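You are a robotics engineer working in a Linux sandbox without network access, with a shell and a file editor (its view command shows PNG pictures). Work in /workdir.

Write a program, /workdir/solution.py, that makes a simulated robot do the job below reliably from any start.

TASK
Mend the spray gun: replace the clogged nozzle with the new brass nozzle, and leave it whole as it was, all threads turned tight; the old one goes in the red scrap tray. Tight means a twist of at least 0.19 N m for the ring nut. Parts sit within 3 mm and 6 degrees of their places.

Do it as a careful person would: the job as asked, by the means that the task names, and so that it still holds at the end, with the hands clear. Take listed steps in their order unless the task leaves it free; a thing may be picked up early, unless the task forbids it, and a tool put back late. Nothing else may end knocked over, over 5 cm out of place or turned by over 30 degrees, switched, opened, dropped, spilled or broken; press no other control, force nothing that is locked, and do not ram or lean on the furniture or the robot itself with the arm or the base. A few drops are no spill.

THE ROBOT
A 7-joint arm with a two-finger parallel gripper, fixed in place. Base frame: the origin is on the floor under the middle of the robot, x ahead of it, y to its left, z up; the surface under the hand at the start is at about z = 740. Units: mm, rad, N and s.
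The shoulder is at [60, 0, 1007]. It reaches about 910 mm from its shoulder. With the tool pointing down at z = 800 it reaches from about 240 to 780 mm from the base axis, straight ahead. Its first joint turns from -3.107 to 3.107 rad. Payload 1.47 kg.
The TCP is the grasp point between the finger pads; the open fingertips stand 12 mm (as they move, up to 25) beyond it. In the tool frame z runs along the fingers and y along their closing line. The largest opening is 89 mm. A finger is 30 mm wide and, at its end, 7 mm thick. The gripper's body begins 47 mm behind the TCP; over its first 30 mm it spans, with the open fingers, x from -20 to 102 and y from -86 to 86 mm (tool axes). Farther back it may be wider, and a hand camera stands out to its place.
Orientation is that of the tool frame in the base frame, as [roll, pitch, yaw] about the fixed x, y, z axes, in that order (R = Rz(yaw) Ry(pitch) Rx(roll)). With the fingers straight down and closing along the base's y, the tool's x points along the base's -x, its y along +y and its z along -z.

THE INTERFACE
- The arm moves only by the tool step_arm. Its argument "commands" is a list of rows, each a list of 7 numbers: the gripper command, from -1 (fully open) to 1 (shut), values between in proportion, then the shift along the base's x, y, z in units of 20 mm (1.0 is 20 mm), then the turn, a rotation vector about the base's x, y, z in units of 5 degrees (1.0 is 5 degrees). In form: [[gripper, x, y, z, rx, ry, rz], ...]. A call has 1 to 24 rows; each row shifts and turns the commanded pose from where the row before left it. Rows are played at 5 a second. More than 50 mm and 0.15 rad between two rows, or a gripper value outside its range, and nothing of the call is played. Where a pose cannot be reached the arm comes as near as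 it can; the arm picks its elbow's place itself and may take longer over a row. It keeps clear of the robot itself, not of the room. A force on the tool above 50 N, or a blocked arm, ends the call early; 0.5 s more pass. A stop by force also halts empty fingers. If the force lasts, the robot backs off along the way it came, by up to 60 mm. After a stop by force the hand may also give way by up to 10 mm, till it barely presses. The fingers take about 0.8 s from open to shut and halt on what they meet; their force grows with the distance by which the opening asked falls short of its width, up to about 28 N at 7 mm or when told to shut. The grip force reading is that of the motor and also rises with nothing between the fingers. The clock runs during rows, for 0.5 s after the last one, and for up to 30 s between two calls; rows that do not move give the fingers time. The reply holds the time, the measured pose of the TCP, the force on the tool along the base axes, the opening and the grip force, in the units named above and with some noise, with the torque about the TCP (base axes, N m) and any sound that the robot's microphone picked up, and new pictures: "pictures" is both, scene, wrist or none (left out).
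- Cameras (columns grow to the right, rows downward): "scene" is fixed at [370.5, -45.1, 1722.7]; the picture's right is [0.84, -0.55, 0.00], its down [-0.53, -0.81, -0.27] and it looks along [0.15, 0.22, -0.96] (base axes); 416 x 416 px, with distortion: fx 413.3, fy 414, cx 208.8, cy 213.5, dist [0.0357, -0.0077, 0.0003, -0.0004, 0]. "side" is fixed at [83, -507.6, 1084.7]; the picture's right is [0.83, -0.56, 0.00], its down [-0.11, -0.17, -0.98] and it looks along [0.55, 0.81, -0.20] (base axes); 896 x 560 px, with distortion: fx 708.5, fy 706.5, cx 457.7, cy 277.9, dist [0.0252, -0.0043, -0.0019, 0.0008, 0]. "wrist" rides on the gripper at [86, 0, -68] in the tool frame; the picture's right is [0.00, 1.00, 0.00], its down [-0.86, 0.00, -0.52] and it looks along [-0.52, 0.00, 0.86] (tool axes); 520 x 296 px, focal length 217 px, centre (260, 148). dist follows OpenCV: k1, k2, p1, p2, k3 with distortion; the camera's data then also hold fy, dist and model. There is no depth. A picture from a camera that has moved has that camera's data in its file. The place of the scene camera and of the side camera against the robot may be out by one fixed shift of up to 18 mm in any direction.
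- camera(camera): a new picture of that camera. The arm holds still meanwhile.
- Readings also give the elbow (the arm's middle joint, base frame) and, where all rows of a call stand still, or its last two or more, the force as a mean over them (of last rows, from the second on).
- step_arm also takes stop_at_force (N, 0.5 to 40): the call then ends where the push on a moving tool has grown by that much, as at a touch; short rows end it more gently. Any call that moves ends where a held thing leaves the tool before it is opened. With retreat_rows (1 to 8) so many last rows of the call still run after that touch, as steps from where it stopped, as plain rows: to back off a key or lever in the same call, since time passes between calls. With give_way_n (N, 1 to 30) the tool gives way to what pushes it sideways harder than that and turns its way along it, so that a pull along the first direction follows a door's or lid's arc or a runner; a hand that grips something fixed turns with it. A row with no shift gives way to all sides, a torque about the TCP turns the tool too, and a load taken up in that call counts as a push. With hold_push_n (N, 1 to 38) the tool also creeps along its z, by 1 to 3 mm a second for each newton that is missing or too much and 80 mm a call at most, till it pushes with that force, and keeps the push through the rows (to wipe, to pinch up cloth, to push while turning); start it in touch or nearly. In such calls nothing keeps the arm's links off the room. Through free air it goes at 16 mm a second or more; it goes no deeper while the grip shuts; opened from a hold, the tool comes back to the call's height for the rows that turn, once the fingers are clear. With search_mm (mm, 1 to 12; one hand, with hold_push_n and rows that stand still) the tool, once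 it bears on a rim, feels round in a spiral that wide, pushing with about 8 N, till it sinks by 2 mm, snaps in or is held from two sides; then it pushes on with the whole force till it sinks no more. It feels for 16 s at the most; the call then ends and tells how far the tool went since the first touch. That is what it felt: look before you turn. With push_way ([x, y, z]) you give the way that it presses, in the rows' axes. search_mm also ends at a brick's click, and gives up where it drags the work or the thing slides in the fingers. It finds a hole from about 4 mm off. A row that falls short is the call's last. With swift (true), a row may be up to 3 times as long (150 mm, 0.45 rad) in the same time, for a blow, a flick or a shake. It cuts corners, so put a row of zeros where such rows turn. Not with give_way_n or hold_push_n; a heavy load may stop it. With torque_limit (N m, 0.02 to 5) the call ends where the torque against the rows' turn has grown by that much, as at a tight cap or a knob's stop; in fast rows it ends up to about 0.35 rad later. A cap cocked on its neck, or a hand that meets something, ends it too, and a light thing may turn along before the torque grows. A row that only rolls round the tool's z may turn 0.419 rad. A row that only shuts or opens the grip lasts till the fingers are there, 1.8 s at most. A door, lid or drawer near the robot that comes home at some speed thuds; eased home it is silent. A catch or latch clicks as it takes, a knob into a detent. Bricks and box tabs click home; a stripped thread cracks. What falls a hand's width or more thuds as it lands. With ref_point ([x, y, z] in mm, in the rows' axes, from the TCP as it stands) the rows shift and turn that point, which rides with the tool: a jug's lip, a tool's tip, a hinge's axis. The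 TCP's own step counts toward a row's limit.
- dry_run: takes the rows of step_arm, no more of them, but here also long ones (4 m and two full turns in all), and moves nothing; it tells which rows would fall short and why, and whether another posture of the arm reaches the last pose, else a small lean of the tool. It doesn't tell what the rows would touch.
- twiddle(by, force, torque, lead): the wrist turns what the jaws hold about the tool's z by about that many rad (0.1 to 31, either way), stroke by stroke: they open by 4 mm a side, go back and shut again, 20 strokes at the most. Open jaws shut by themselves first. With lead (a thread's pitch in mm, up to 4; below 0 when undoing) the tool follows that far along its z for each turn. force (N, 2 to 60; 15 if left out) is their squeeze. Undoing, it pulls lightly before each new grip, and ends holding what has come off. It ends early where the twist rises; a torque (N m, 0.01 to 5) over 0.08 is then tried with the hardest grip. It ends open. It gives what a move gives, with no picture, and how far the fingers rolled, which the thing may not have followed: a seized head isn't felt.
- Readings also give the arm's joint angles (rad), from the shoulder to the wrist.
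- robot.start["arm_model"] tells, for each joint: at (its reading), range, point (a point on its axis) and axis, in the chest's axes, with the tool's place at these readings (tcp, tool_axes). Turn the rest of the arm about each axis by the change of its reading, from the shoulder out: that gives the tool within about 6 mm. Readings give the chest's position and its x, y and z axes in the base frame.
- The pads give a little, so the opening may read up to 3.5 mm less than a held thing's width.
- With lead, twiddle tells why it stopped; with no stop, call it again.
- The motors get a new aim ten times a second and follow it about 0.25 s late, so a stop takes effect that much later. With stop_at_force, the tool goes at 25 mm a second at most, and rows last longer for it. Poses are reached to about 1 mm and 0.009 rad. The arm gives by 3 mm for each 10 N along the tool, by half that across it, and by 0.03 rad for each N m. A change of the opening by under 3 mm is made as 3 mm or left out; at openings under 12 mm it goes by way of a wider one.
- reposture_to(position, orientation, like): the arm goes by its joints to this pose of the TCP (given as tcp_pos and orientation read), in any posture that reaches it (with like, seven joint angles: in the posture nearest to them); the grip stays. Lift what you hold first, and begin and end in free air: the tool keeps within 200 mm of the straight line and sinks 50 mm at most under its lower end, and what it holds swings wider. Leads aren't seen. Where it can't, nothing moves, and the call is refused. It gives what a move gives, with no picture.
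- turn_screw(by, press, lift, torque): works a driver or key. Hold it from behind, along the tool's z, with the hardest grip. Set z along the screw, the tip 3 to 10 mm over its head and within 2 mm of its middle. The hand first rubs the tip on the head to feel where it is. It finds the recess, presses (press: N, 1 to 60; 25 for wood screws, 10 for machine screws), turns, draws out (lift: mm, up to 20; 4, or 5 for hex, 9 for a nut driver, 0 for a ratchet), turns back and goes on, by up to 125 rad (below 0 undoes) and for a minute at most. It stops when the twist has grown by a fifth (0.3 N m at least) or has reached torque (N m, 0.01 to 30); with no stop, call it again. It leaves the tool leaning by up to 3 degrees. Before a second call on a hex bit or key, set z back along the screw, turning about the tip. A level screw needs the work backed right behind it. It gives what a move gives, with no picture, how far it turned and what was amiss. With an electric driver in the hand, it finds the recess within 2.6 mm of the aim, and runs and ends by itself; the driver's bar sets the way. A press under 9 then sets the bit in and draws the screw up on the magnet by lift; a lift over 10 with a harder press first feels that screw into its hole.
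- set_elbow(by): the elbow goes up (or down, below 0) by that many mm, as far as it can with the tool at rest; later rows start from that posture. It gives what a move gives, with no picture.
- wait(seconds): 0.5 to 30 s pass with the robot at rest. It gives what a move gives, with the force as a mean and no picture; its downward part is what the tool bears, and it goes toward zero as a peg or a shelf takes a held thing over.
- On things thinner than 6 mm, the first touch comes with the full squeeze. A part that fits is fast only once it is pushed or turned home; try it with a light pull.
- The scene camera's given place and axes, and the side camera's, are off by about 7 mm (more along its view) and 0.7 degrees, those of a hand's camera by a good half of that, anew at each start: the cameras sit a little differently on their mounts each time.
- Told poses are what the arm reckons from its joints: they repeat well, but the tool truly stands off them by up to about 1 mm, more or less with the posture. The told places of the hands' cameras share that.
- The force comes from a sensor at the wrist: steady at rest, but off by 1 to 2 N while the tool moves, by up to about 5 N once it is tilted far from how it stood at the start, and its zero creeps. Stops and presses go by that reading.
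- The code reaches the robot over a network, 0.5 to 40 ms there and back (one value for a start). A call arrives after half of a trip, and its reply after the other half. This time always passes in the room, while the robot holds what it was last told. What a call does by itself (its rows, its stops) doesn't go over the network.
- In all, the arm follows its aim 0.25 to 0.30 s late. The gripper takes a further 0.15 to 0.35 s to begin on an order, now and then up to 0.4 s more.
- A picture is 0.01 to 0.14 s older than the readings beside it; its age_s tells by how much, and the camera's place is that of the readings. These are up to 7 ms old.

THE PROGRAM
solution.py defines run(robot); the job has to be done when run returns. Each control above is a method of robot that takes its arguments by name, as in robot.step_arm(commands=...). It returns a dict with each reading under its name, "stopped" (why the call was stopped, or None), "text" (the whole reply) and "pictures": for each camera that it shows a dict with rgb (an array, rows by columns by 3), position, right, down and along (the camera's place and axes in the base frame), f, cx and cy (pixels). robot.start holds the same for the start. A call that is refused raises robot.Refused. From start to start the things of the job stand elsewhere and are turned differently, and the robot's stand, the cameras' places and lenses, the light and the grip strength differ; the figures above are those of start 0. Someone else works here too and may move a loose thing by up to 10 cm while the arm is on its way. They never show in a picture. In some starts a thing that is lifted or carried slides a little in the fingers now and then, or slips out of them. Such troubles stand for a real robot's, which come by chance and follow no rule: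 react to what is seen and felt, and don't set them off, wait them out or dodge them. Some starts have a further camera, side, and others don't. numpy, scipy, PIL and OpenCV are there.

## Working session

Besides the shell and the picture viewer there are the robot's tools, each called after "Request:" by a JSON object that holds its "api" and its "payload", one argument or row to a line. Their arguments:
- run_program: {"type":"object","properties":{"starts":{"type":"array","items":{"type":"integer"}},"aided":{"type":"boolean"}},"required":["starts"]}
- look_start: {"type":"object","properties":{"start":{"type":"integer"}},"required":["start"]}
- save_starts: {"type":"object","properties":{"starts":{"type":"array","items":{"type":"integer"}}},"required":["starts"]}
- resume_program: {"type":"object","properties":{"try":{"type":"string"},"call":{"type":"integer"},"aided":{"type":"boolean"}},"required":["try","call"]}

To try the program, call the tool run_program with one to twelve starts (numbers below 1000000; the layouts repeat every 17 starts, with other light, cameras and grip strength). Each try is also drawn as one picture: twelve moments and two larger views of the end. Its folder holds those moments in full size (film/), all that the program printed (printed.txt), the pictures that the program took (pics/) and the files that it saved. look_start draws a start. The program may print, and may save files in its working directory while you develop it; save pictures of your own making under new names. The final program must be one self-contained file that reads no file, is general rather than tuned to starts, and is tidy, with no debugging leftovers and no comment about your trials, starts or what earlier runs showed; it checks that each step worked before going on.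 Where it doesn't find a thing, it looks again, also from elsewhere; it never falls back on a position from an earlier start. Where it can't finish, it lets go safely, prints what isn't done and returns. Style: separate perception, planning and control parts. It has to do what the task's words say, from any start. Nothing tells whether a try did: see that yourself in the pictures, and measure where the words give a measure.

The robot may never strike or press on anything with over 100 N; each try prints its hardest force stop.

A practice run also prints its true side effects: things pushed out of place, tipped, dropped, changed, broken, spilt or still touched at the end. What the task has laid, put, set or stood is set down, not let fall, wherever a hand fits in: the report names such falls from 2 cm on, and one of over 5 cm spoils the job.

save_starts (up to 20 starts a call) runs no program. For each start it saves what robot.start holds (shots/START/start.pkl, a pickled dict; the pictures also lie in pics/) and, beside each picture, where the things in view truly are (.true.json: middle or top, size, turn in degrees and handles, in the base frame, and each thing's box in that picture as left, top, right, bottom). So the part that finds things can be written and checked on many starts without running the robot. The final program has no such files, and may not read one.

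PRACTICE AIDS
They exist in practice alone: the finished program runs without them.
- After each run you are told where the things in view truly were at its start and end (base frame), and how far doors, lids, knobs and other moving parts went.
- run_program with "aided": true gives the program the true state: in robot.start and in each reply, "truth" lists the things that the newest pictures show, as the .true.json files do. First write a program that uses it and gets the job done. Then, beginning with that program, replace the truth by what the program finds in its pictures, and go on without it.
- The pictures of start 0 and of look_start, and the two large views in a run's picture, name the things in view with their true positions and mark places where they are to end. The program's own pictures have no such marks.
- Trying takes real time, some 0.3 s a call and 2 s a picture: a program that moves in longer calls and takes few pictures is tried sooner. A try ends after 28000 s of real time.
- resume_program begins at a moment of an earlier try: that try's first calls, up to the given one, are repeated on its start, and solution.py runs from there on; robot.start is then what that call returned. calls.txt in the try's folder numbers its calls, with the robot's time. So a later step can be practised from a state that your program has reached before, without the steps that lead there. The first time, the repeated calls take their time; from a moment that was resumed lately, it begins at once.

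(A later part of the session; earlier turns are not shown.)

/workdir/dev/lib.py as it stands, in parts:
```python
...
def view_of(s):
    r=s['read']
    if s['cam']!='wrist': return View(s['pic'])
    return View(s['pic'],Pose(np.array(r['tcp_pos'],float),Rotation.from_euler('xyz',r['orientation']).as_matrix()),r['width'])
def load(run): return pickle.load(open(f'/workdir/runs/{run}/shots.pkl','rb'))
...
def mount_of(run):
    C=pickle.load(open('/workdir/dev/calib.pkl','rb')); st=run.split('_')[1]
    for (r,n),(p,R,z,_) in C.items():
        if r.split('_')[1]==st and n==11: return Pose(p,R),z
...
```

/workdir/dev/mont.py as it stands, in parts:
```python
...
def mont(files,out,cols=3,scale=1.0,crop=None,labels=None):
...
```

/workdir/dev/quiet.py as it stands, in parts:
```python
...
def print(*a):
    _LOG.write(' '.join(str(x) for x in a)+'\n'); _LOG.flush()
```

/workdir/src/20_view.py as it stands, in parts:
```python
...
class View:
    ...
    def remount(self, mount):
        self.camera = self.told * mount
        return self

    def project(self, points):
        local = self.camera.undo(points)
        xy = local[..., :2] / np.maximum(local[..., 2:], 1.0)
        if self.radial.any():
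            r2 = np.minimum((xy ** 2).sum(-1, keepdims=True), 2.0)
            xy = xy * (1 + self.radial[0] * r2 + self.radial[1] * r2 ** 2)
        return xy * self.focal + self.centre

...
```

```bash
cd /workdir && cat dev/lib.py dev/base.py dev/quiet.py dev/e6.py dev/t_dims.py dev/t_dims2.py dev/dims2.json dev/mont.py
```

```text
import glob,pickle,sys,os,time,json
sys.path.insert(0,'/workdir/dev')
from mont import mont
for _f in sorted(glob.glob('/workdir/src/*.py')):
    exec(compile(open(_f).read(),_f,'exec'))
def view_of(s):
    r=s['read']
    if s['cam']!='wrist': return View(s['pic'])
    return View(s['pic'],Pose(np.array(r['tcp_pos'],float),Rotation.from_euler('xyz',r['orientation']).as_matrix()),r['width'])
def load(run): return pickle.load(open(f'/workdir/runs/{run}/shots.pkl','rb'))
def tru(S,name):
    for s in (S if isinstance(S,list) else [S]):
        for t in s['truth'] or []:
            if t['name']==name: return t
SURVEYS=[os.path.basename(p) for p in sorted(glob.glob('/workdir/runs/00[78]_*'))]
np.set_printoptions(precision=2,suppress=True,linewidth=170)
def overlay(v,items,scale=4,size=(130,110),centre=None,gamma=0.7,screens=()):
    """crop around first item with the outlines drawn"""
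    E=[EdgeEvidence(m,p,v,screens,3) for m,p in items]
    c=centre if centre is not None else (E[0].pixels.min(0)+E[0].pixels.max(0))/2 if len(E[0].pixels) else v.size/2
    o=np.array(c)-np.array(size)/2
    M=np.array([[scale,0,-o[0]*scale],[0,scale,-o[1]*scale]],float)
    im=cv2.warpAffine(v.rgb,M,(int(size[0]*scale),int(size[1]*scale)),flags=cv2.INTER_CUBIC)
    im=np.ascontiguousarray((255*(np.clip(im,0,255)/255)**gamma).astype(np.uint8))
    for e in E:
        for q,s in zip(e.pixels,e.support()):
            cv2.circle(im,tuple(int(round(x)) for x in (q-o)*scale),1,(0,255,0) if s>0.3 else (255,0,255),-1)
    return im
def mount_of(run):
    C=pickle.load(open('/workdir/dev/calib.pkl','rb')); st=run.split('_')[1]
    for (r,n),(p,R,z,_) in C.items():
        if r.split('_')[1]==st and n==11: return Pose(p,R),z
def tpose(t,z=740):
    h=t['size'][2]
    return Pose.upright(np.array(t['centre'])-[0,0,h/2-(z-740)],math.radians(t['yaw']))
import numpy as np, pickle, math
from scipy.spatial.transform import Rotation as Rot

def rot_of(r): return Rot.from_euler('xyz', r['orientation'])
def down(yaw):  # yaw = direction of tool x in base
    return Rot.from_euler('xyz',[math.pi,0,yaw])
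def grip_for(w): return float(np.clip(1-2*w/89.0,-1,1))

class Arm:
    def __init__(s, robot):
        s.robot=robot; s.last=robot.start; s.g=-1.0; s.shots=[]; s.sync()
    def sync(s): s.cp=s.p; s.cR=s.R
    @property
    def p(s): return np.array(s.last['tcp_pos'],float)
    @property
    def R(s): return rot_of(s.last)
    def log(s,tag,r,full=False):
        s.last=r
        print(tag,'|',r['t'],r['tcp_pos'],r['orientation'],'F',r['force'],'M',r['moment'],'w',r['width'],r['finger_force'],'j7',r['joint angles'][6],(r['stopped'] or '')[:70])
        ex=r['text'].split(']]')[-1].strip()
        if ex and full: print('   TEXT:',ex.replace('\n',' ; '))
        if 'sound' in r['text']: print('   SOUND',[l for l in r['text'].split('\n') if 'sound' in l])
        return r
    def rows(s,rows,tag='rows',full=False,**kw):
        r=s.log(tag,s.robot.step_arm(commands=[list(map(float,x)) for x in rows],**kw),full)
        if r['stopped'] or 'hold_push_n' in kw or 'give_way_n' in kw: s.sync()
        else:
            for x in rows:
                s.cp=s.cp+np.array(x[1:4])*20; s.cR=Rot.from_rotvec(np.radians(np.array(x[4:7])*5))*s.cR
        return r
    def move(s,p=None,R=None,step=30,tag='move',full=False,settle=1,**kw):
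        p=s.cp if p is None else np.array(p,float); R=s.cR if R is None else R
        d=p-s.cp; w=(R*s.cR.inv()).as_rotvec()
        n=max(1,int(np.ceil(max(np.linalg.norm(d)/step,np.linalg.norm(w)/0.14))))
        rows=[[s.g,*(d/n/20),*(np.degrees(w)/n/5)]]*n+[[s.g,0,0,0,0,0,0]]*settle
        while rows:
            r=s.rows(rows[:24],tag,full,**kw); rows=rows[24:]
            if r['stopped']: break
        return r
    def roll(s,ang,dz=0,rate=0.4,tag='roll',**kw):
        """ang about base z"""
        n=max(1,int(np.ceil(abs(ang)/rate)))
        rows=[[s.g,0,0,dz/n/20,0,0,math.degrees(ang)/n/5]]*n
        while rows:
            r=s.rows(rows[:24],tag,True,**kw); rows=rows[24:]
            if r['stopped']: break
        return r
    def grip(s,g,n=1):
        s.g=g; return s.rows([[g,0,0,0,0,0,0]]*n,'grip')
    def shot(s,tag,cam='wrist'):
        r=s.robot.camera(camera=cam)
        pic=r['pictures'][cam]
        s.shots.append(dict(tag=tag,cam=cam,pic=pic,read={k:v for k,v in s.last.items() if k not in('pictures',)},truth=r.get('truth')))
        return r
    def save(s): pickle.dump(s.shots,open('shots.pkl','wb'))
def truth(r,name):
    for t in r.get('truth',[]):
        if t['name']==name: return t
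def tr(r,*names):
    print('   T',' | '.join(f"{t['name']} {t.get('centre')} yaw {t['yaw']} tilt {t.get('tilt')}" for t in r.get('truth',[]) if any(n in t['name'] for n in names)))
    return r
SH=np.array([60.,0.])
def az(p): return math.atan2(p[1]-SH[1],p[0]-SH[0])
def u(a): return np.array([math.cos(a),math.sin(a)])
def wrap(a): return (a+math.pi)%(2*math.pi)-math.pi
def tool(yaw,tilt=0): return down(yaw)*Rot.from_rotvec([0,tilt,0])
def yaw_of(R):
    y=R.as_matrix()[:,1]; return math.atan2(y[0],-y[1])
def tilt_of(R):
    M=R.as_matrix(); return math.atan2(M[:2,2]@u(yaw_of(R)),-M[2,2])
def goto(a,p,roll,tilt=0,step=40,tag='goto'):
    p=np.array(p,float); p0=a.cp.copy()
    r0=wrap(yaw_of(a.cR)-az(p0)); j7=a.last['joint angles'][6]
    r0+=2*math.pi*round((-j7-r0)/(2*math.pi)); t0=tilt_of(a.cR)
    y0=az(p0)+r0; y1=az(p)+roll
    n=max(1,int(np.ceil(max(np.linalg.norm(p-p0)/step,math.hypot(y1-y0,tilt-t0)/0.14))))
    rows=[]; R=a.cR
    for k in range(1,n+1):
        Rk=tool(y0+(y1-y0)*k/n,t0+(tilt-t0)*k/n)
        rows.append([a.g,*((p-p0)/n/20),*(np.degrees((Rk*R.inv()).as_rotvec())/5)]); R=Rk
    rows.append([a.g,0,0,0,0,0,0])
    while rows:
        r=a.rows(rows[:24],tag); rows=rows[24:]
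        if r['stopped']: break
    print('   err',np.round(a.p-p,1),round((a.R*tool(y1,tilt).inv()).magnitude(),3),r['joint angles'])
    return r
_LOG=open('log.txt','w')
def print(*a):
    _LOG.write(' '.join(str(x) for x in a)+'\n'); _LOG.flush()
def run(robot):
    a=Arm(robot)
    try: go(a,robot)
    finally: a.save()
def go(a,robot):
    a.log("elbow",robot.set_elbow(by=150),True); a.sync(); print(robot.start["joint angles"],robot.start["elbow"],a.last["joint angles"],a.last["elbow"])
    H=np.array(truth(robot.start,'ring nut')['centre'])[:2]
    N=np.array(truth(robot.start,'brass nozzle')['centre'])[:2]
    A=az(H); r=min(np.linalg.norm(H-SH)-50,520)
    s=-np.sign(a.last['joint angles'][6])
    for k,(off,roll,tilt) in enumerate([(80,2.3,20),(0,1.2,-10),(0,0,25),(0,-1.2,-10),(-80,-2.3,20)]):
        p=SH+r*u(A)+s*off*u(A+math.pi/2)
        goto(a,[*p,1070],s*roll,math.radians(tilt)); a.shot('survey')
    goto(a,[*(SH+min(np.linalg.norm(H-SH),600)*u(A)),1000],-s*2.0)
    for roll in (-2.0,-0.4,1.2):
        goto(a,[*H,960],s*roll); a.shot('head')
    rn=min(np.linalg.norm(N-SH),670)
    goto(a,[*(SH+rn*u(az(N))),965],s*1.2); a.shot('nozhigh')
    rn=min(np.linalg.norm(N-SH),705)
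    for roll in (1.57,0):
        goto(a,[*(SH+rn*u(az(N))),850 if roll else 850],roll); a.shot('noz')
    a.shot('scene','scene')
from lib import *
LIE=lambda z: Pose(np.array([0,0,z],float),turn([0,-math.pi/2,0]))
def gun(d,extra=()):
    return Model('gun',[Block('green',((d['x0']+d['x1'])/2,0,(d['z0']+d['z1'])/2),(d['x1']-d['x0'],d['w'],d['z1']-d['z0'])),
      Turned('plain',[(d['cr'],14),(d['cr'],d['cz'])]),
      Turned('plain',[(d['r1'],40),(d['r1'],92),(d['r2'],104),(d['r2'],132),(d['r3'],135),(d['r3'],141),(d['r4'],141),(d['r4'],156)]),
      Turned('plain',[(d['pr'],15),(d['pr'],62),(d['lr'],62),(d['lr'],d['ll'])],place=LIE(d['pz'])),
      Block('plain',(d['hx'],0,d['hz']),(115,d['hw'],d['hh']),d['hp']/57.3),
      Block('red',(d['tx'],0,d['tz']),(92,d['tw'],d['th']),d['tp']/57.3),*extra],5)
def ring(d,z=0): return [Turned('black',[(d['Rr'],z+d['Rb']),(d['Rr'],z+d['Rt']),(d['Rr2'],z+22)],holes=[(d['Rh'],z+22)] if z==0 else [])]
def cap(d,z=0): return [Turned('blue',[(d['Cf'],z),(d['Cf'],z+d['Cfz']),(d['Cr'],z+d['Cfz']),(d['Cr'],z+d['Cz']),(d['Cr2'],z+d['Ct'])],holes=[(d['Ch'],z+d['Ct'])]),
   *[Block('blue',(s*d['Hx'],0,z+d['Hz']-7),(d['Ht'],d['Hw'],14)) for s in (-1,1)]]
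def noz(d,z=0,c='brass'): return [Turned(c,[(d['Ns'],z),(d['Ns'],z+d['Nz1']),(d['Nr'],z+d['Nz1']),(d['Nr'],z+d['Nz2']),(d['Nt'],z+d['Nz3'])])]
D=dict(x0=-75,x1=155,z0=2,z1=14,w=104,cr=29,cz=40,r1=19,r2=21,r3=23,r4=21,pr=20.5,lr=23,ll=69,pz=108,hx=70,hz=56,hw=26,hh=36,hp=12,tx=62,tz=101,tw=17,th=8,tp=12,
  Rr=27.5,Rb=1,Rt=19,Rr2=25,Rh=17,Cf=19.5,Cfz=3,Cr=16,Cz=22,Cr2=14.5,Ct=24,Ch=8.5,Hx=12.5,Hz=36,Ht=5,Hw=10,Ns=7.5,Nz1=12,Nr=11,Nz2=22,Nt=4,Nz3=36)
def refine(D,cases,keys,rounds=4):
    """cases: [make_model(D), pose, views, ways, screens]"""
    for it in range(rounds):
        sup=[]
        H=np.eye(len(keys))*2.0; g=np.zeros(len(keys))
        for c in cases:
            f=fit_model(c[0](D),c[1],c[2],c[3],reach=6,screens=c[4]); c[1]=f.pose; sup.append(f.support)
            Js=[];rs=[];ws=[]
            for v in c[2]:
                e=EdgeEvidence(c[0](D),f.pose,v,c[4],3)
                if not len(e.points): continue
                t,w=e.pull(np.zeros(len(e.points)),1.5 if it<2 else 1.0)
                cols=[]
                for k in keys:
                    D2=dict(D); D2[k]+=0.05
                    P=c[0](D2).outline(f.pose,v.camera.p)[0]
                    dd=np.linalg.norm(e.points[:,None]-P[None],axis=-1); j=dd.argmin(1)
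                    s=e.shift(P[j])/0.05; s[dd.min(1)>0.15]=0; cols.append(s)
                for way in c[3]:
                    cen=f.pose.apply(18*UP); cols.append(e.shift(e.points+0.01*(way[:3]+np.cross(way[3:],e.points-cen)))/0.01)
                Js.append(np.column_stack(cols)); rs.append(t); ws.append(w)
            J=np.vstack(Js); r=np.concatenate(rs); w=np.concatenate(ws); n=len(keys)
            A=(J.T*w)@J; b=(J.T*w)@r; K=np.linalg.solve(A[n:,n:]+np.eye(len(c[3])),A[n:,:n]).T
            H+=A[:n,:n]-K@A[n:,:n]; g+=b[:n]-K@b[n:]
        st=np.linalg.solve(H,g)*1.3
        for k,x in zip(keys,st): D[k]=round(D[k]+float(np.clip(x,-2,2)),2)
        print(it,round(np.mean(sup),3),{k:D[k] for k in keys} if it in(rounds-1,) else np.abs(st).max().round(2),flush=True)
    return D
if __name__=='__main__':
    cases=[]
    for run in SURVEYS:
        S=load(run); m,z=mount_of(run); V=[view_of(s).remount(m) for s in S if s['cam']=='wrist']
        t=tru(S,'ring nut'); g=Pose.upright([*t['centre'][:2],z],math.radians(t['yaw']))
        cases.append([lambda d: gun(d,ring(d,142)+cap(d,156)),g,[V[k] for k in (2,5,6,7)],freedom((5,5,0),(0,0,0.05)),()])
    keys=[k for k in D if k[0] not in 'N' and k not in('Rh','Cf','Cfz','r3','r4')]
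    refine(D,cases,keys,6)
    json.dump(D,open('dims.json','w'))
    ims=[overlay(c[2][k],[(c[0](D),c[1])],2.2,(240,200)) for c in (cases[2],cases[8]) for k in (1,2,3)]
    mont(ims,'/tmp/a.png',3)
    for run,c in zip(SURVEYS,cases): t=tru(load(run),'ring nut'); print(run,c[1].p[:2]-t['centre'][:2],round(math.degrees(c[1].yaw)-t['yaw'],2))
from t_dims import *
D=json.load(open('dims.json'))
for run in SURVEYS:
    S=load(run); m,z=mount_of(run); V=[view_of(s).remount(m) for s in S if s['cam']=='wrist']
    t=tru(S,'ring nut'); g=Pose.upright([*t['centre'][:2],z],math.radians(t['yaw']))
    W=freedom((5,5,0),(0,0,0.05))
    t0=time.time(); ref=fit_model(gun(D,ring(D,142)+cap(D,156)),g,V[5:8],W).pose; t0=time.time()-t0
    head=Model('h',ring(D,142)+cap(D,156))
    print(run,round(t0,2),'all',[fit_model(gun(D,head.solids),g,[V[k]],W).pose.p[:2]-ref.p[:2] for k in (5,6,7)],'body',[fit_model(gun(D),g,[V[k]],W,screens=[(head,ref)]).pose.p[:2]-ref.p[:2] for k in (5,6,7)])
def npose(t,z):
    c=np.array(t['centre'],float)+[0,0,z-740]
    return Pose.upright(c-18*UP)
cases=[]
for run in SURVEYS:
    S=load(run); m,z=mount_of(run); V=[view_of(s).remount(m) for s in S if s['cam']=='wrist']
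    t=tru(S,'brass nozzle'); mk=lambda d: Model('n',noz(d),1.5)
    if t['tilt']<45: cases.append([mk,npose(t,z),V[8:11],freedom((5,5,0.3),(0.1,0.1,0) if t['tilt'] else (0,0,0)),()])
    else:
        c=np.array(t['centre'],float)+[0,0,z-740]; best=None
        for a in range(0,360,30):
            R=turn(math.radians(a)*UP)@turn([0,math.pi/2,0])
            f=fit_model(mk(D),Pose(c-18*R[:,2],R),V[8:11],freedom((3,3,0.3),(0,0,0.3)),reach=5)
            if best is None or f.support>best.support: best=f
        print(run,'lying',math.degrees(bearing(best.pose.axis)),best.support)
        cases.append([mk,best.pose,V[8:11],freedom((3,3,0.3),(0,0,0.3)),()])
refine(D,cases,[k for k in D if k[0]=='N'],5)
json.dump(D,open('dims2.json','w'))
mont([overlay(c[2][k],[(c[0](D),c[1])],4.5,(56,56)) for c in cases for k in (1,2)],'/tmp/a.png',7)
for run,c in zip(SURVEYS,cases): t=tru(load(run),'brass nozzle'); print(run,c[1].apply(18*UP)-t['centre'],round(math.degrees(c[1].lean),1),round(rate(c[0](D),c[1],c[2]).support,2))
{"x0": -74.56, "x1": 154.53, "z0": 4.13, "z1": 13.82, "w": 103.09, "cr": 28.34, "cz": 40.13, "r1": 17.2, "r2": 22.67, "r3": 23, "r4": 21, "pr": 19.08, "lr": 20.94, "ll": 66.01, "pz": 107.68, "hx": 68.62, "hz": 56.13, "hw": 21.44, "hh": 32.69, "hp": 10.99, "tx": 60.04, "tz": 102.88, "tw": 16.21, "th": 4.66, "tp": 12.59, "Rr": 27.24, "Rb": 1.17, "Rt": 16.18, "Rr2": 25.33, "Rh": 17, "Cf": 19.5, "Cfz": 3, "Cr": 16.49, "Cz": 21.99, "Cr2": 15.11, "Ct": 23.98, "Ch": 8.02, "Hx": 12.25, "Hz": 34.76, "Ht": 4.38, "Hw": 8.25, "Ns": 7.38, "Nz1": 10.34, "Nr": 10.46, "Nz2": 23.51, "Nt": 5.36, "Nz3": 34.2}import sys
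from PIL import Image, ImageDraw
def mont(files,out,cols=3,scale=1.0,crop=None,labels=None):
    ims=[Image.open(f) if isinstance(f,str) else Image.fromarray(f) for f in files]
    if crop: ims=[im.crop(crop) for im in ims]
    ims=[im.resize((int(im.width*scale),int(im.height*scale)),Image.BICUBIC) for im in ims]
    w=max(i.width for i in ims); h=max(i.height for i in ims)
    M=Image.new('RGB',(w*min(cols,len(ims)),h*((len(ims)+cols-1)//cols))); d=ImageDraw.Draw(M)
    for k,im in enumerate(ims):
        M.paste(im,((k%cols)*w,(k//cols)*h))
        lab=labels[k] if labels else (files[k].split('/')[-1] if isinstance(files[k],str) else str(k))
        d.text(((k%cols)*w+3,(k//cols)*h+3),lab,fill=(255,255,0),font_size=14)
    M.save(out)
if __name__=='__main__':
    mont(sys.argv[4:],sys.argv[1],int(sys.argv[2]),float(sys.argv[3]))
```

View /workdir/start0/pics/000_side.png

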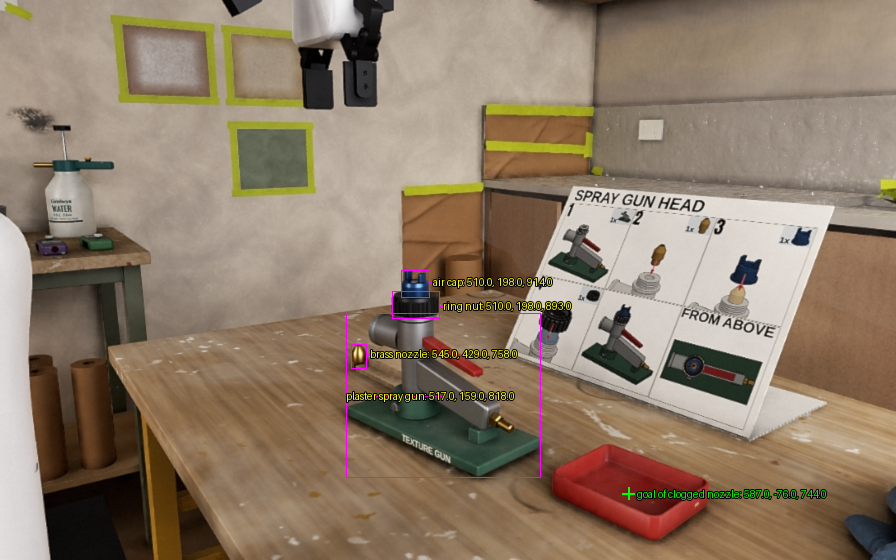

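```bash
cd /workdir/dev && cat e4.py e5.py && python -c "
from lib import *
for run in ('005_start0','006_start0'):
    S=load(run)
    for k,s in enumerate(S): print(run,k,s['tag'],s['cam'],s['read']['tcp_pos'],s['read']['orientation'],s['read']['width'])
S=load('008_start0')
for t in S[-1]['truth']: print(t)
ims=[];lab=[]
for run in ('005_start0','006_start0'):
    for k,s in enumerate(load(run)):
        if s['cam']=='wrist': ims.append(np.asarray(s['pic']['rgb'],np.uint8)); lab.append(f'{run[:3]} {k} '+s['tag'])
mont(ims,'/tmp/a.png',4,0.8,labels=lab)
"
```

```text
def run(robot):
    a=Arm(robot)
    try: go(a,robot)
    finally: a.save()
def go(a,robot):
    c=np.array(truth(robot.start,'ring nut')['centre'])
    a.move([c[0],c[1],960],down(math.pi*0.9))
    j7=a.last['joint angles'][6]
    a.roll(-(1.5-j7))
    a.grip(grip_for(68))
    a.move([c[0],c[1],906.5],step=12)
    for k in range(9):
        a.grip(1)
        for h in range(2): a.roll(2.0,dz=2.0/2/math.pi*3)
        tr(a.shot('r'),'ring','plaster','cap')
        z=a.cp.copy()
        a.move(z+[0,0,3],step=1,tag='pull')
        if a.last['force'][2]>-3: break
        a.move(z)
        a.grip(grip_for(66))
        a.roll(-4.0)
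    a.move(a.cp+[0,0,45],step=8)
    a.roll(-0.1)
    tr(a.shot('lift'),'ring','cap')
    a.move([400,60,a.cp[2]])
    a.move([400,60,775])
    a.move([400,60,750],step=3,stop_at_force=3,full=True)
    a.grip(grip_for(75))
    a.move(a.cp+[0,0,60]); tr(a.shot('ringdown'),'ring')
    a.move([400,60,980])
    Y=down(math.radians(101))
    a.move([c[0],c[1],960],Y); r=tr(a.shot('cap'),'cap','plaster'); c=np.array(truth(r,'air cap')['centre'])
    a.grip(grip_for(50))
    a.move([c[0],c[1],927.5],Y,step=8)
    a.grip(1)
    a.move(a.cp+[0,0,40],step=8); tr(a.shot('caplift'),'cap')
    a.move([380,170,a.cp[2]])
    a.move([380,170,785])
    a.move([380,170,750],step=3,stop_at_force=3)
    a.grip(grip_for(55))
    a.move(a.cp+[0,0,60]); tr(a.shot('capdown'),'cap')
    a.move([380,170,980])
    Y=down(math.radians(160))
    a.move([c[0],c[1],960],Y); tr(a.shot('noz'),'nozzle','plaster'); a.shot('noz','side')
    a.grip(grip_for(40))
    a.move([c[0],c[1],923],Y,step=8)
    a.grip(1)
    a.move(a.cp+[0,0,3],step=1,tag='pull'); tr(a.shot('nozpull'),'clog')
    if a.last['force'][2]<-3:
        a.move(a.cp-[0,0,3])
        for k in range(4):
            r=a.log('tw',robot.twiddle(by=-30,force=30,lead=-1.5),True); a.sync()
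            tr(a.shot('tw'),'clog','plaster')
            if r['stopped']: break
    a.move(a.cp+[0,0,40],step=8); tr(a.shot('nozlift','side'),'clog'); a.shot('nozlift')
def run(robot):
    a=Arm(robot)
    try: go(a,robot)
    finally: a.save()
def go(a,robot):
    a.g=1; a.last=robot.step_arm(commands=[[1,0,0,0,0,0,0]]); a.sync()
    Y=down(math.radians(160))
    a.move([510,198,990],Y); a.shot('empty')
    a.move([587,-76,990],Y); a.move([587,-76,830]); a.shot('tray')
    a.move([587,-76,790]); a.move([587,-76,760],step=3,stop_at_force=3)
    a.grip(grip_for(36)); a.move(a.cp+[0,0,70]); tr(a.shot('intray'),'clog')
    a.move([587,-76,990]); 
    a.move([545,429,990],down(math.radians(180))); a.move([545,429,830]); a.shot('new')
    a.move([545,429,779],step=10); a.grip(1); a.move([545,429,990]); tr(a.shot('newheld'),'brass')
    a.move([510,198,990]); a.move([510,198,942]); tr(a.shot('over'),'brass')
    a.move([510,198,915],step=2,stop_at_force=4); tr(a.shot('in'),'brass')
    a.move(a.cp-[0,0,4],step=1); tr(a.shot('in'),'brass')
    a.move(a.cp+[0,0,4],step=1)
    a.grip(grip_for(50)); a.move([510,198,960]); tr(a.shot('newin'),'brass')
    Y=down(math.radians(101))
    a.move([380,170,980],Y); a.move([380,170,820]); r=tr(a.shot('cap'),'cap')
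    c=truth(r,'air cap')['centre']
    a.move([c[0],c[1],772],step=10); a.grip(1); a.move([380,170,980]); a.move([510,198,980]); a.move([510,198,955]); tr(a.shot('capover'),'cap')
    a.move([510,198,920],step=2,stop_at_force=4); tr(a.shot('capon'),'cap')
    a.grip(grip_for(75)); a.move([510,198,980]); tr(a.shot('capon'),'cap')
    Y=down(math.radians(160))
    a.move([400,60,980],Y); a.move([400,60,820]); r=tr(a.shot('ring'),'ring')
    c=truth(r,'ring nut')['centre']
    a.move([c[0],c[1],764.5],step=10); a.grip(1); a.move([400,60,980]); a.move([510,198,980]); a.move([510,198,962]); tr(a.shot('ringover'),'ring')
    a.move([510,198,905],step=3,stop_at_force=4); tr(a.shot('ringon'),'ring')
    for k in range(9):
        r=a.roll(-4.0,dz=-4/2/math.pi*3,torque_limit=0.15)
        tr(a.shot('r'),'ring','cap')
        if r['stopped']: break
        a.grip(grip_for(66)); a.roll(4.0); a.grip(1)
    for k in range(8):
        r=a.roll(-0.03)
        if abs(r['moment'][2])>0.3: break
    tr(a.shot('r'),'ring','cap','plaster')
    a.grip(grip_for(75)); a.move([510,198,980]); tr(a.shot('end'),'ring','cap','brass','plaster')
005_start0 0 r wrist [509.5, 198.3, 908.8] [3.14, -0.003, 2.843] 56.2
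005_start0 1 r wrist [509.5, 198.2, 911.3] [-3.141, -0.002, 2.844] 55.4
005_start0 2 r wrist [509.5, 198.2, 913.2] [3.14, -0.003, 2.845] 55.4
005_start0 3 r wrist [509.5, 198.3, 914.6] [-3.14, -0.001, 2.845] 56.2
005_start0 4 r wrist [509.9, 198.1, 916.9] [3.14, 0.0, 2.843] 55.0
005_start0 5 r wrist [509.5, 198.0, 918.5] [-3.14, -0.002, 2.845] 55.8
005_start0 6 lift wrist [509.9, 197.6, 967.1] [-3.14, -0.002, 2.745] 55.8
005_start0 7 ringdown wrist [399.9, 59.8, 825.2] [-3.14, 0.0, 2.747] 75.3
005_start0 8 cap wrist [509.6, 199.0, 960.1] [3.14, 0.0, 1.757] 75.3
005_start0 9 caplift wrist [509.9, 198.1, 968.2] [3.14, 0.0, 1.757] 32.0
005_start0 10 capdown wrist [379.9, 169.6, 831.8] [3.14, 0.0, 1.757] 55.4
005_start0 11 noz wrist [510.2, 197.1, 960.0] [3.14, 0.005, 2.798] 55.4
005_start0 12 noz side [510.2, 197.1, 960.0] [3.14, 0.005, 2.798] 55.4
005_start0 13 nozpull wrist [509.9, 197.4, 925.4] [3.14, 0.005, 2.798] 21.8
005_start0 14 nozlift side [509.8, 197.2, 966.0] [3.14, 0.005, 2.798] 21.8
005_start0 15 nozlift wrist [509.8, 197.2, 966.0] [3.14, 0.005, 2.798] 21.8
006_start0 0 empty wrist [510.2, 197.7, 990.4] [3.138, -0.003, 2.789] 21.8
006_start0 1 tray wrist [587.4, -75.7, 829.7] [-3.14, -0.002, 2.789] 21.8
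006_start0 2 intray wrist [587.3, -75.8, 852.4] [-3.14, -0.002, 2.789] 35.9
006_start0 3 new wrist [544.1, 428.9, 829.3] [-3.141, -0.002, -3.141] 35.5
006_start0 4 newheld wrist [544.1, 428.8, 990.5] [-3.14, -0.002, -3.136] 21.8
006_start0 5 over wrist [509.4, 197.5, 943.7] [-3.14, 0.0, -3.138] 21.8
006_start0 6 in wrist [509.5, 197.6, 943.7] [-3.14, -0.002, -3.138] 21.8
006_start0 7 in wrist [509.7, 197.6, 943.5] [3.142, 0.002, -3.138] 21.8
006_start0 8 newin wrist [509.5, 197.9, 960.3] [-3.14, 0.0, -3.138] 49.5
006_start0 9 cap wrist [379.0, 170.1, 819.6] [3.138, 0.004, 1.763] 49.5
006_start0 10 capover wrist [508.8, 197.8, 954.3] [3.136, 0.002, 1.763] 32.0
006_start0 11 capon wrist [509.7, 198.1, 927.4] [3.136, 0.002, 1.763] 32.0
006_start0 12 capon wrist [509.4, 198.1, 980.0] [3.136, 0.002, 1.763] 75.3
006_start0 13 ring wrist [399.9, 60.4, 819.6] [-3.134, 0.003, 2.793] 75.3
006_start0 14 ringover wrist [508.8, 198.3, 961.3] [-3.136, 0.004, 2.792] 55.4
006_start0 15 ringon wrist [509.3, 198.5, 938.2] [-3.136, 0.004, 2.792] 55.4
006_start0 16 r wrist [509.0, 198.1, 935.7] [-3.14, 0.002, -1.209] 54.2
006_start0 17 r wrist [509.9, 199.3, 936.9] [-3.129, 0.001, -1.21] 55.0
006_start0 18 r wrist [509.2, 198.2, 933.7] [-3.14, 0.0, -1.213] 55.8
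006_start0 19 r wrist [509.9, 197.9, 932.2] [-3.14, 0.0, -1.213] 55.4
006_start0 20 r wrist [509.7, 198.7, 930.4] [-3.133, 0.0, -1.211] 56.9
006_start0 21 r wrist [509.4, 198.2, 928.5] [-3.135, 0.0, -1.216] 55.8
006_start0 22 r wrist [509.2, 198.4, 923.9] [-3.138, 0.0, -1.209] 55.0
006_start0 23 r wrist [509.9, 197.6, 922.6] [-3.133, 0.0, -1.213] 56.2
006_start0 24 r wrist [510.1, 197.5, 920.2] [-3.135, -0.002, -1.216] 55.4
006_start0 25 r wrist [509.3, 198.7, 919.9] [-3.14, -0.002, 2.55] 55.4
006_start0 26 end wrist [509.6, 197.7, 979.5] [-3.14, -0.002, 2.55] 75.3
{'name': 'plaster spray gun', 'centre': [517.0, 159.0, 818.0], 'size': [231.0, 104.0, 156.0], 'yaw': -79.0, 'tilt': 0, 'foot_top_z': [740.0, 896.0]}
{'name': 'brass nozzle', 'centre': [545.0, 429.0, 758.0], 'size': [22.0, 22.0, 36.0], 'yaw': 88.0, 'tilt': 0, 'foot_top_z': [740.0, 776.0]}
{'name': 'air cap', 'centre': [510.0, 198.0, 914.0], 'size': [39.0, 39.0, 36.0], 'yaw': -79.0, 'tilt': 0, 'foot_top_z': [896.0, 932.0]}
{'name': 'ring nut', 'centre': [510.0, 198.0, 893.0], 'size': [54.0, 54.0, 22.0], 'yaw': -79.0, 'tilt': 0, 'foot_top_z': [882.0, 904.0]}
{'name': 'clogged nozzle', 'centre': [510.0, 198.0, 902.0], 'size': [22.0, 22.0, 36.0], 'yaw': -79.0, 'tilt': 0, 'foot_top_z': [884.0, 920.0]}
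{'name': 'gun scrap', 'top': [587.0, -76.0, 744.0], 'size': [114.0, 94.0], 'yaw': -80.0}
{'name': 'spares board', 'centre': [577.0, 365.0, 751.0], 'size': [110.0, 80.0, 23.0], 'yaw': -85.0, 'tilt': 0, 'foot_top_z': [740.0, 763.0]}
{'name': 'spray gun leaflet', 'centre': [882.0, 157.0, 873.0], 'size': [420.0, 193.0, 265.0], 'yaw': -85.0, 'tilt': 0, 'foot_top_z': [740.0, 1005.0]}
```

View /tmp/a.png

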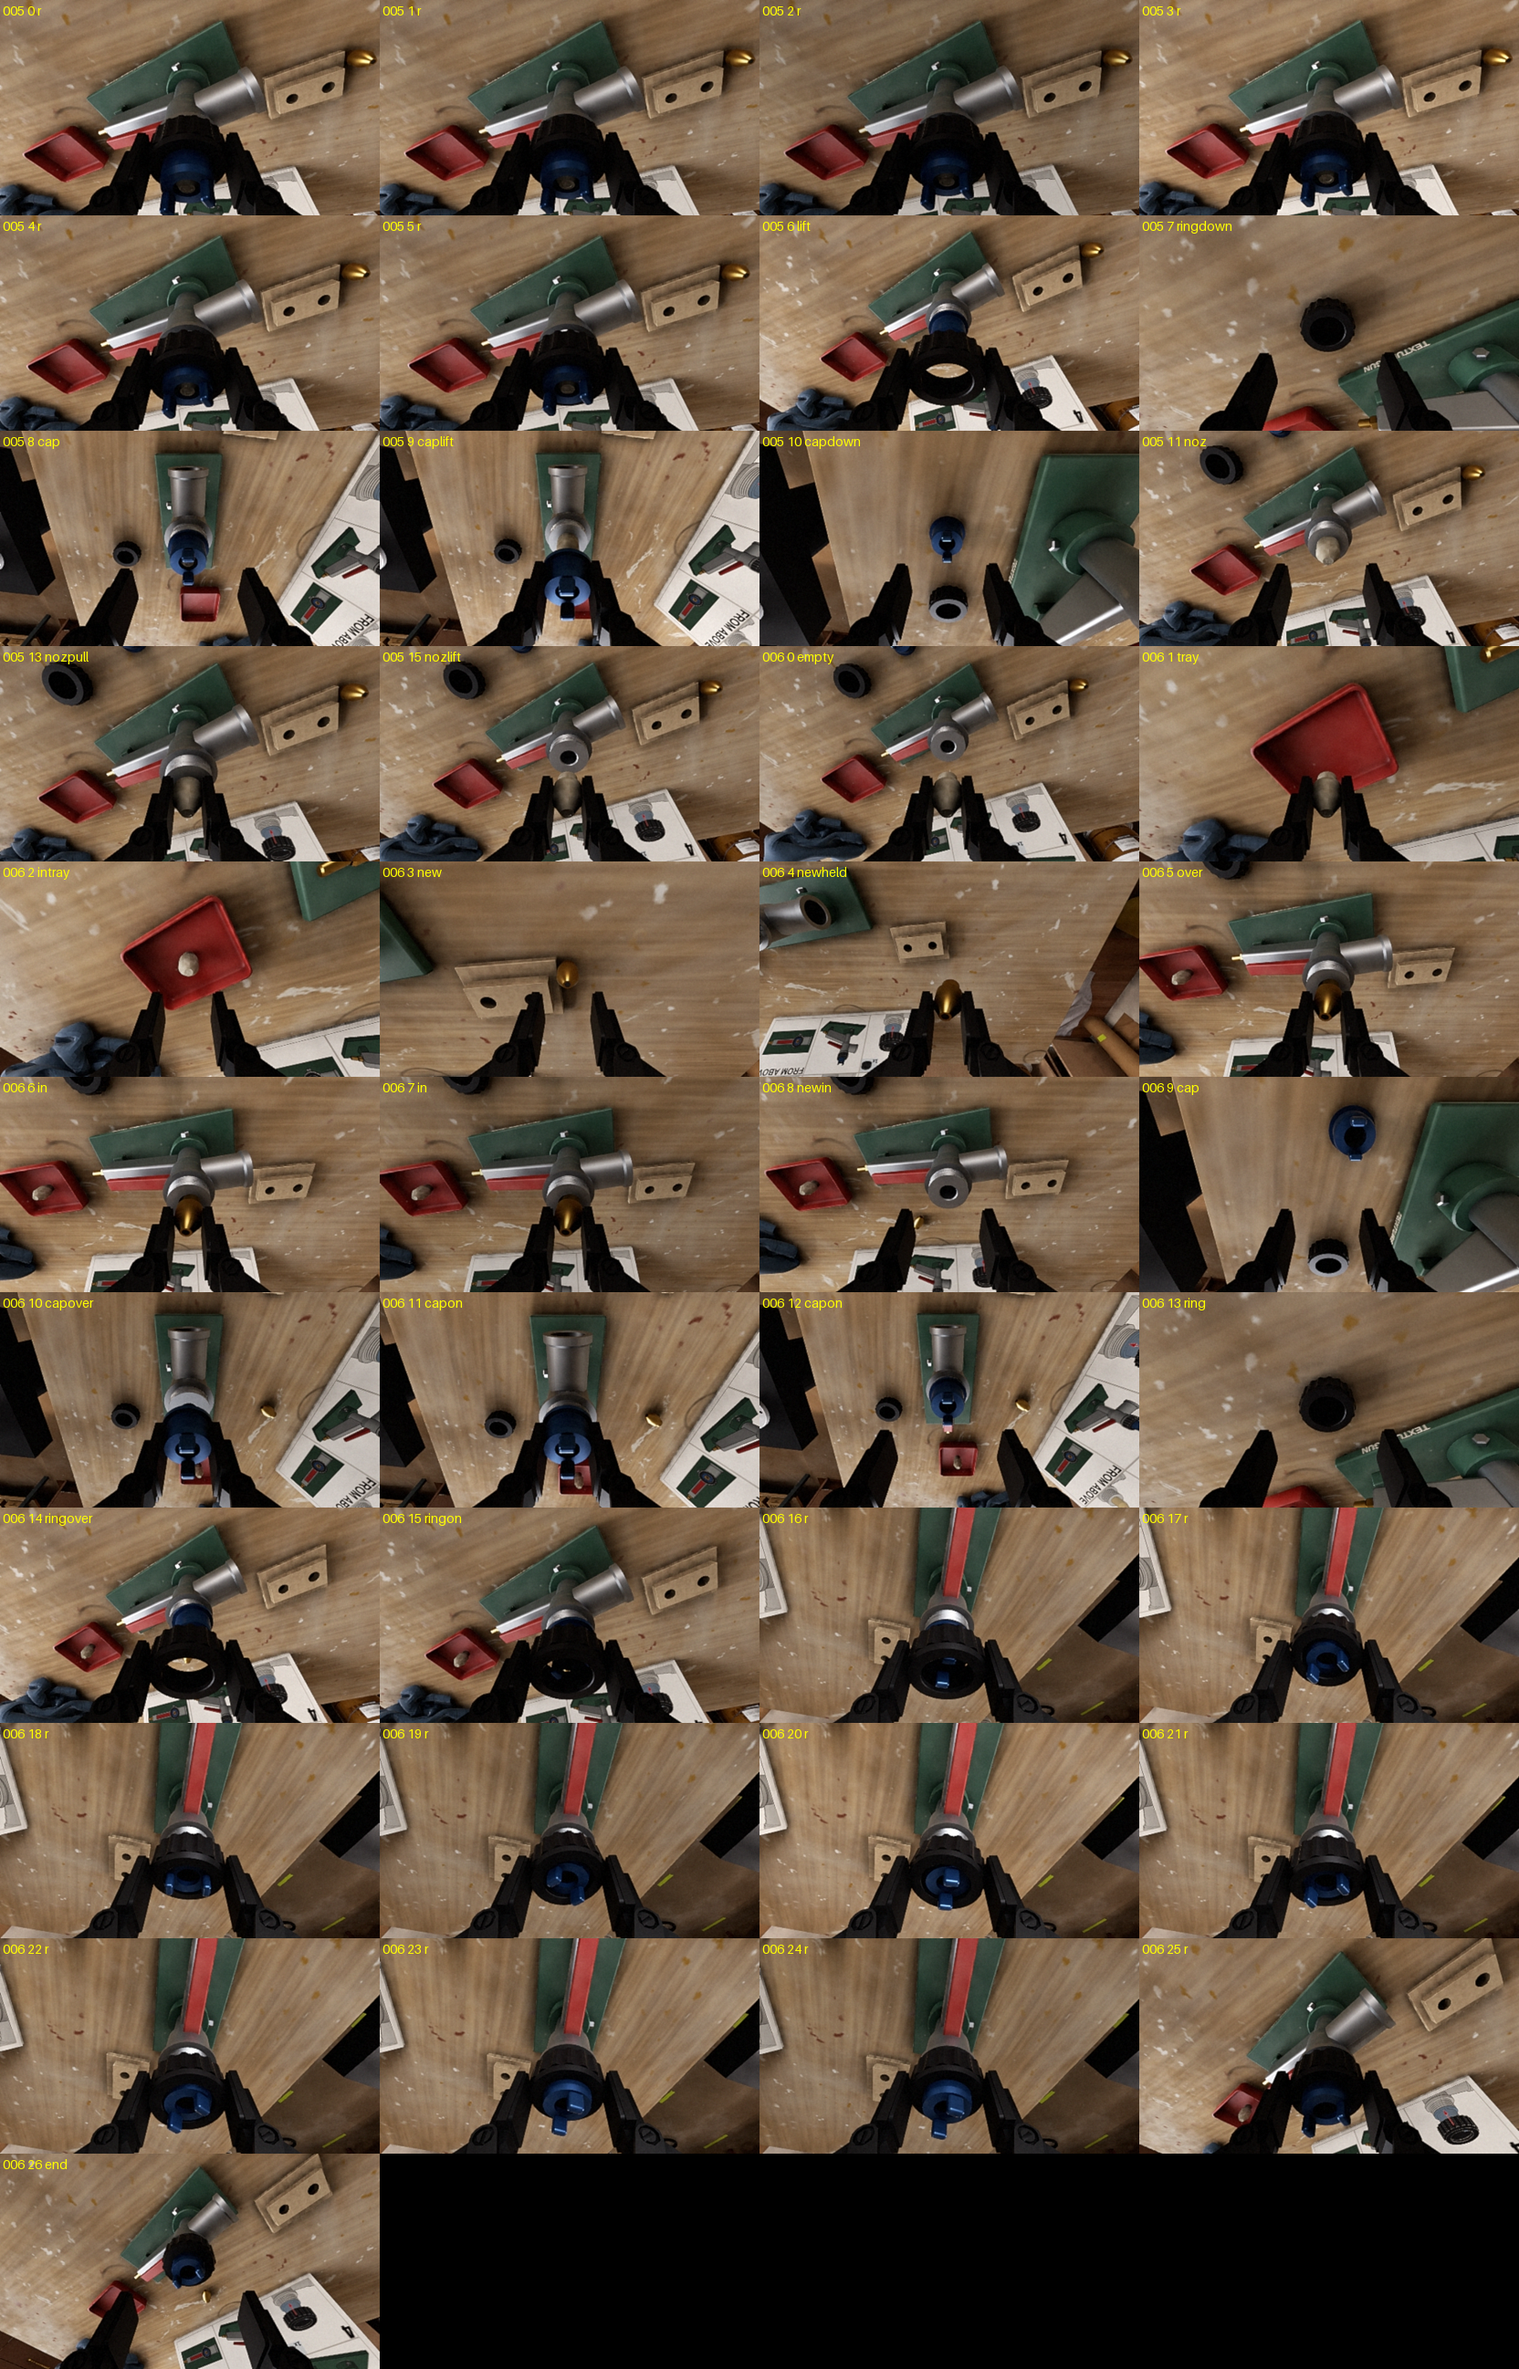

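```bash
cd /workdir/dev && cat > t_dims3.py <<'EOF'
from t_dims import *
D=json.load(open('dims2.json'))
m,z=mount_of('008_start0'); print(m.p,z)
A=load('005_start0'); B=load('006_start0')
VA=[view_of(s).remount(m) if s['cam']=='wrist' else None for s in A]
VB=[view_of(s).remount(m) if s['cam']=='wrist' else None for s in B]
def crop(v,p,scale=6,size=(70,70),gamma=0.55):
    c=v.project(np.array(p,float)); o=c-np.array(size)/2
    M=np.array([[scale,0,-o[0]*scale],[0,scale,-o[1]*scale]],float)
    im=cv2.warpAffine(v.rgb,M,(int(size[0]*scale),int(size[1]*scale)),flags=cv2.INTER_CUBIC)
    return np.ascontiguousarray((255*(np.clip(im,0,255)/255)**gamma).astype(np.uint8))
if __name__=='__main__':
    ims=[crop(VA[7],[400,60,751],4,(100,100)),crop(VA[6],[510,198,953],2.5,(160,160)),crop(VA[10],[380,170,758],4,(100,100)),crop(VA[9],[510,198,955],3.2,(125,125)),
     crop(VA[11],[510,198,895],4,(100,100)),crop(VB[8],[510,198,890],4,(100,100)),crop(VA[15],[510,198,920],2.5,(160,160)),crop(VB[5],[510,198,910],4,(100,100)),
     crop(VB[2],[587,-76,750],2,(200,200)),crop(VB[3],[570,385,755],2,(200,200)),crop(VA[8],[510,198,905],4,(100,100)),crop(VA[0],[510,198,905],2.5,(160,160))]
    mont(ims,'/tmp/a.png',4)
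EOF
python t_dims3.py
```

```text
[ 2.06 -1.65  1.73] 739.806718947402
```

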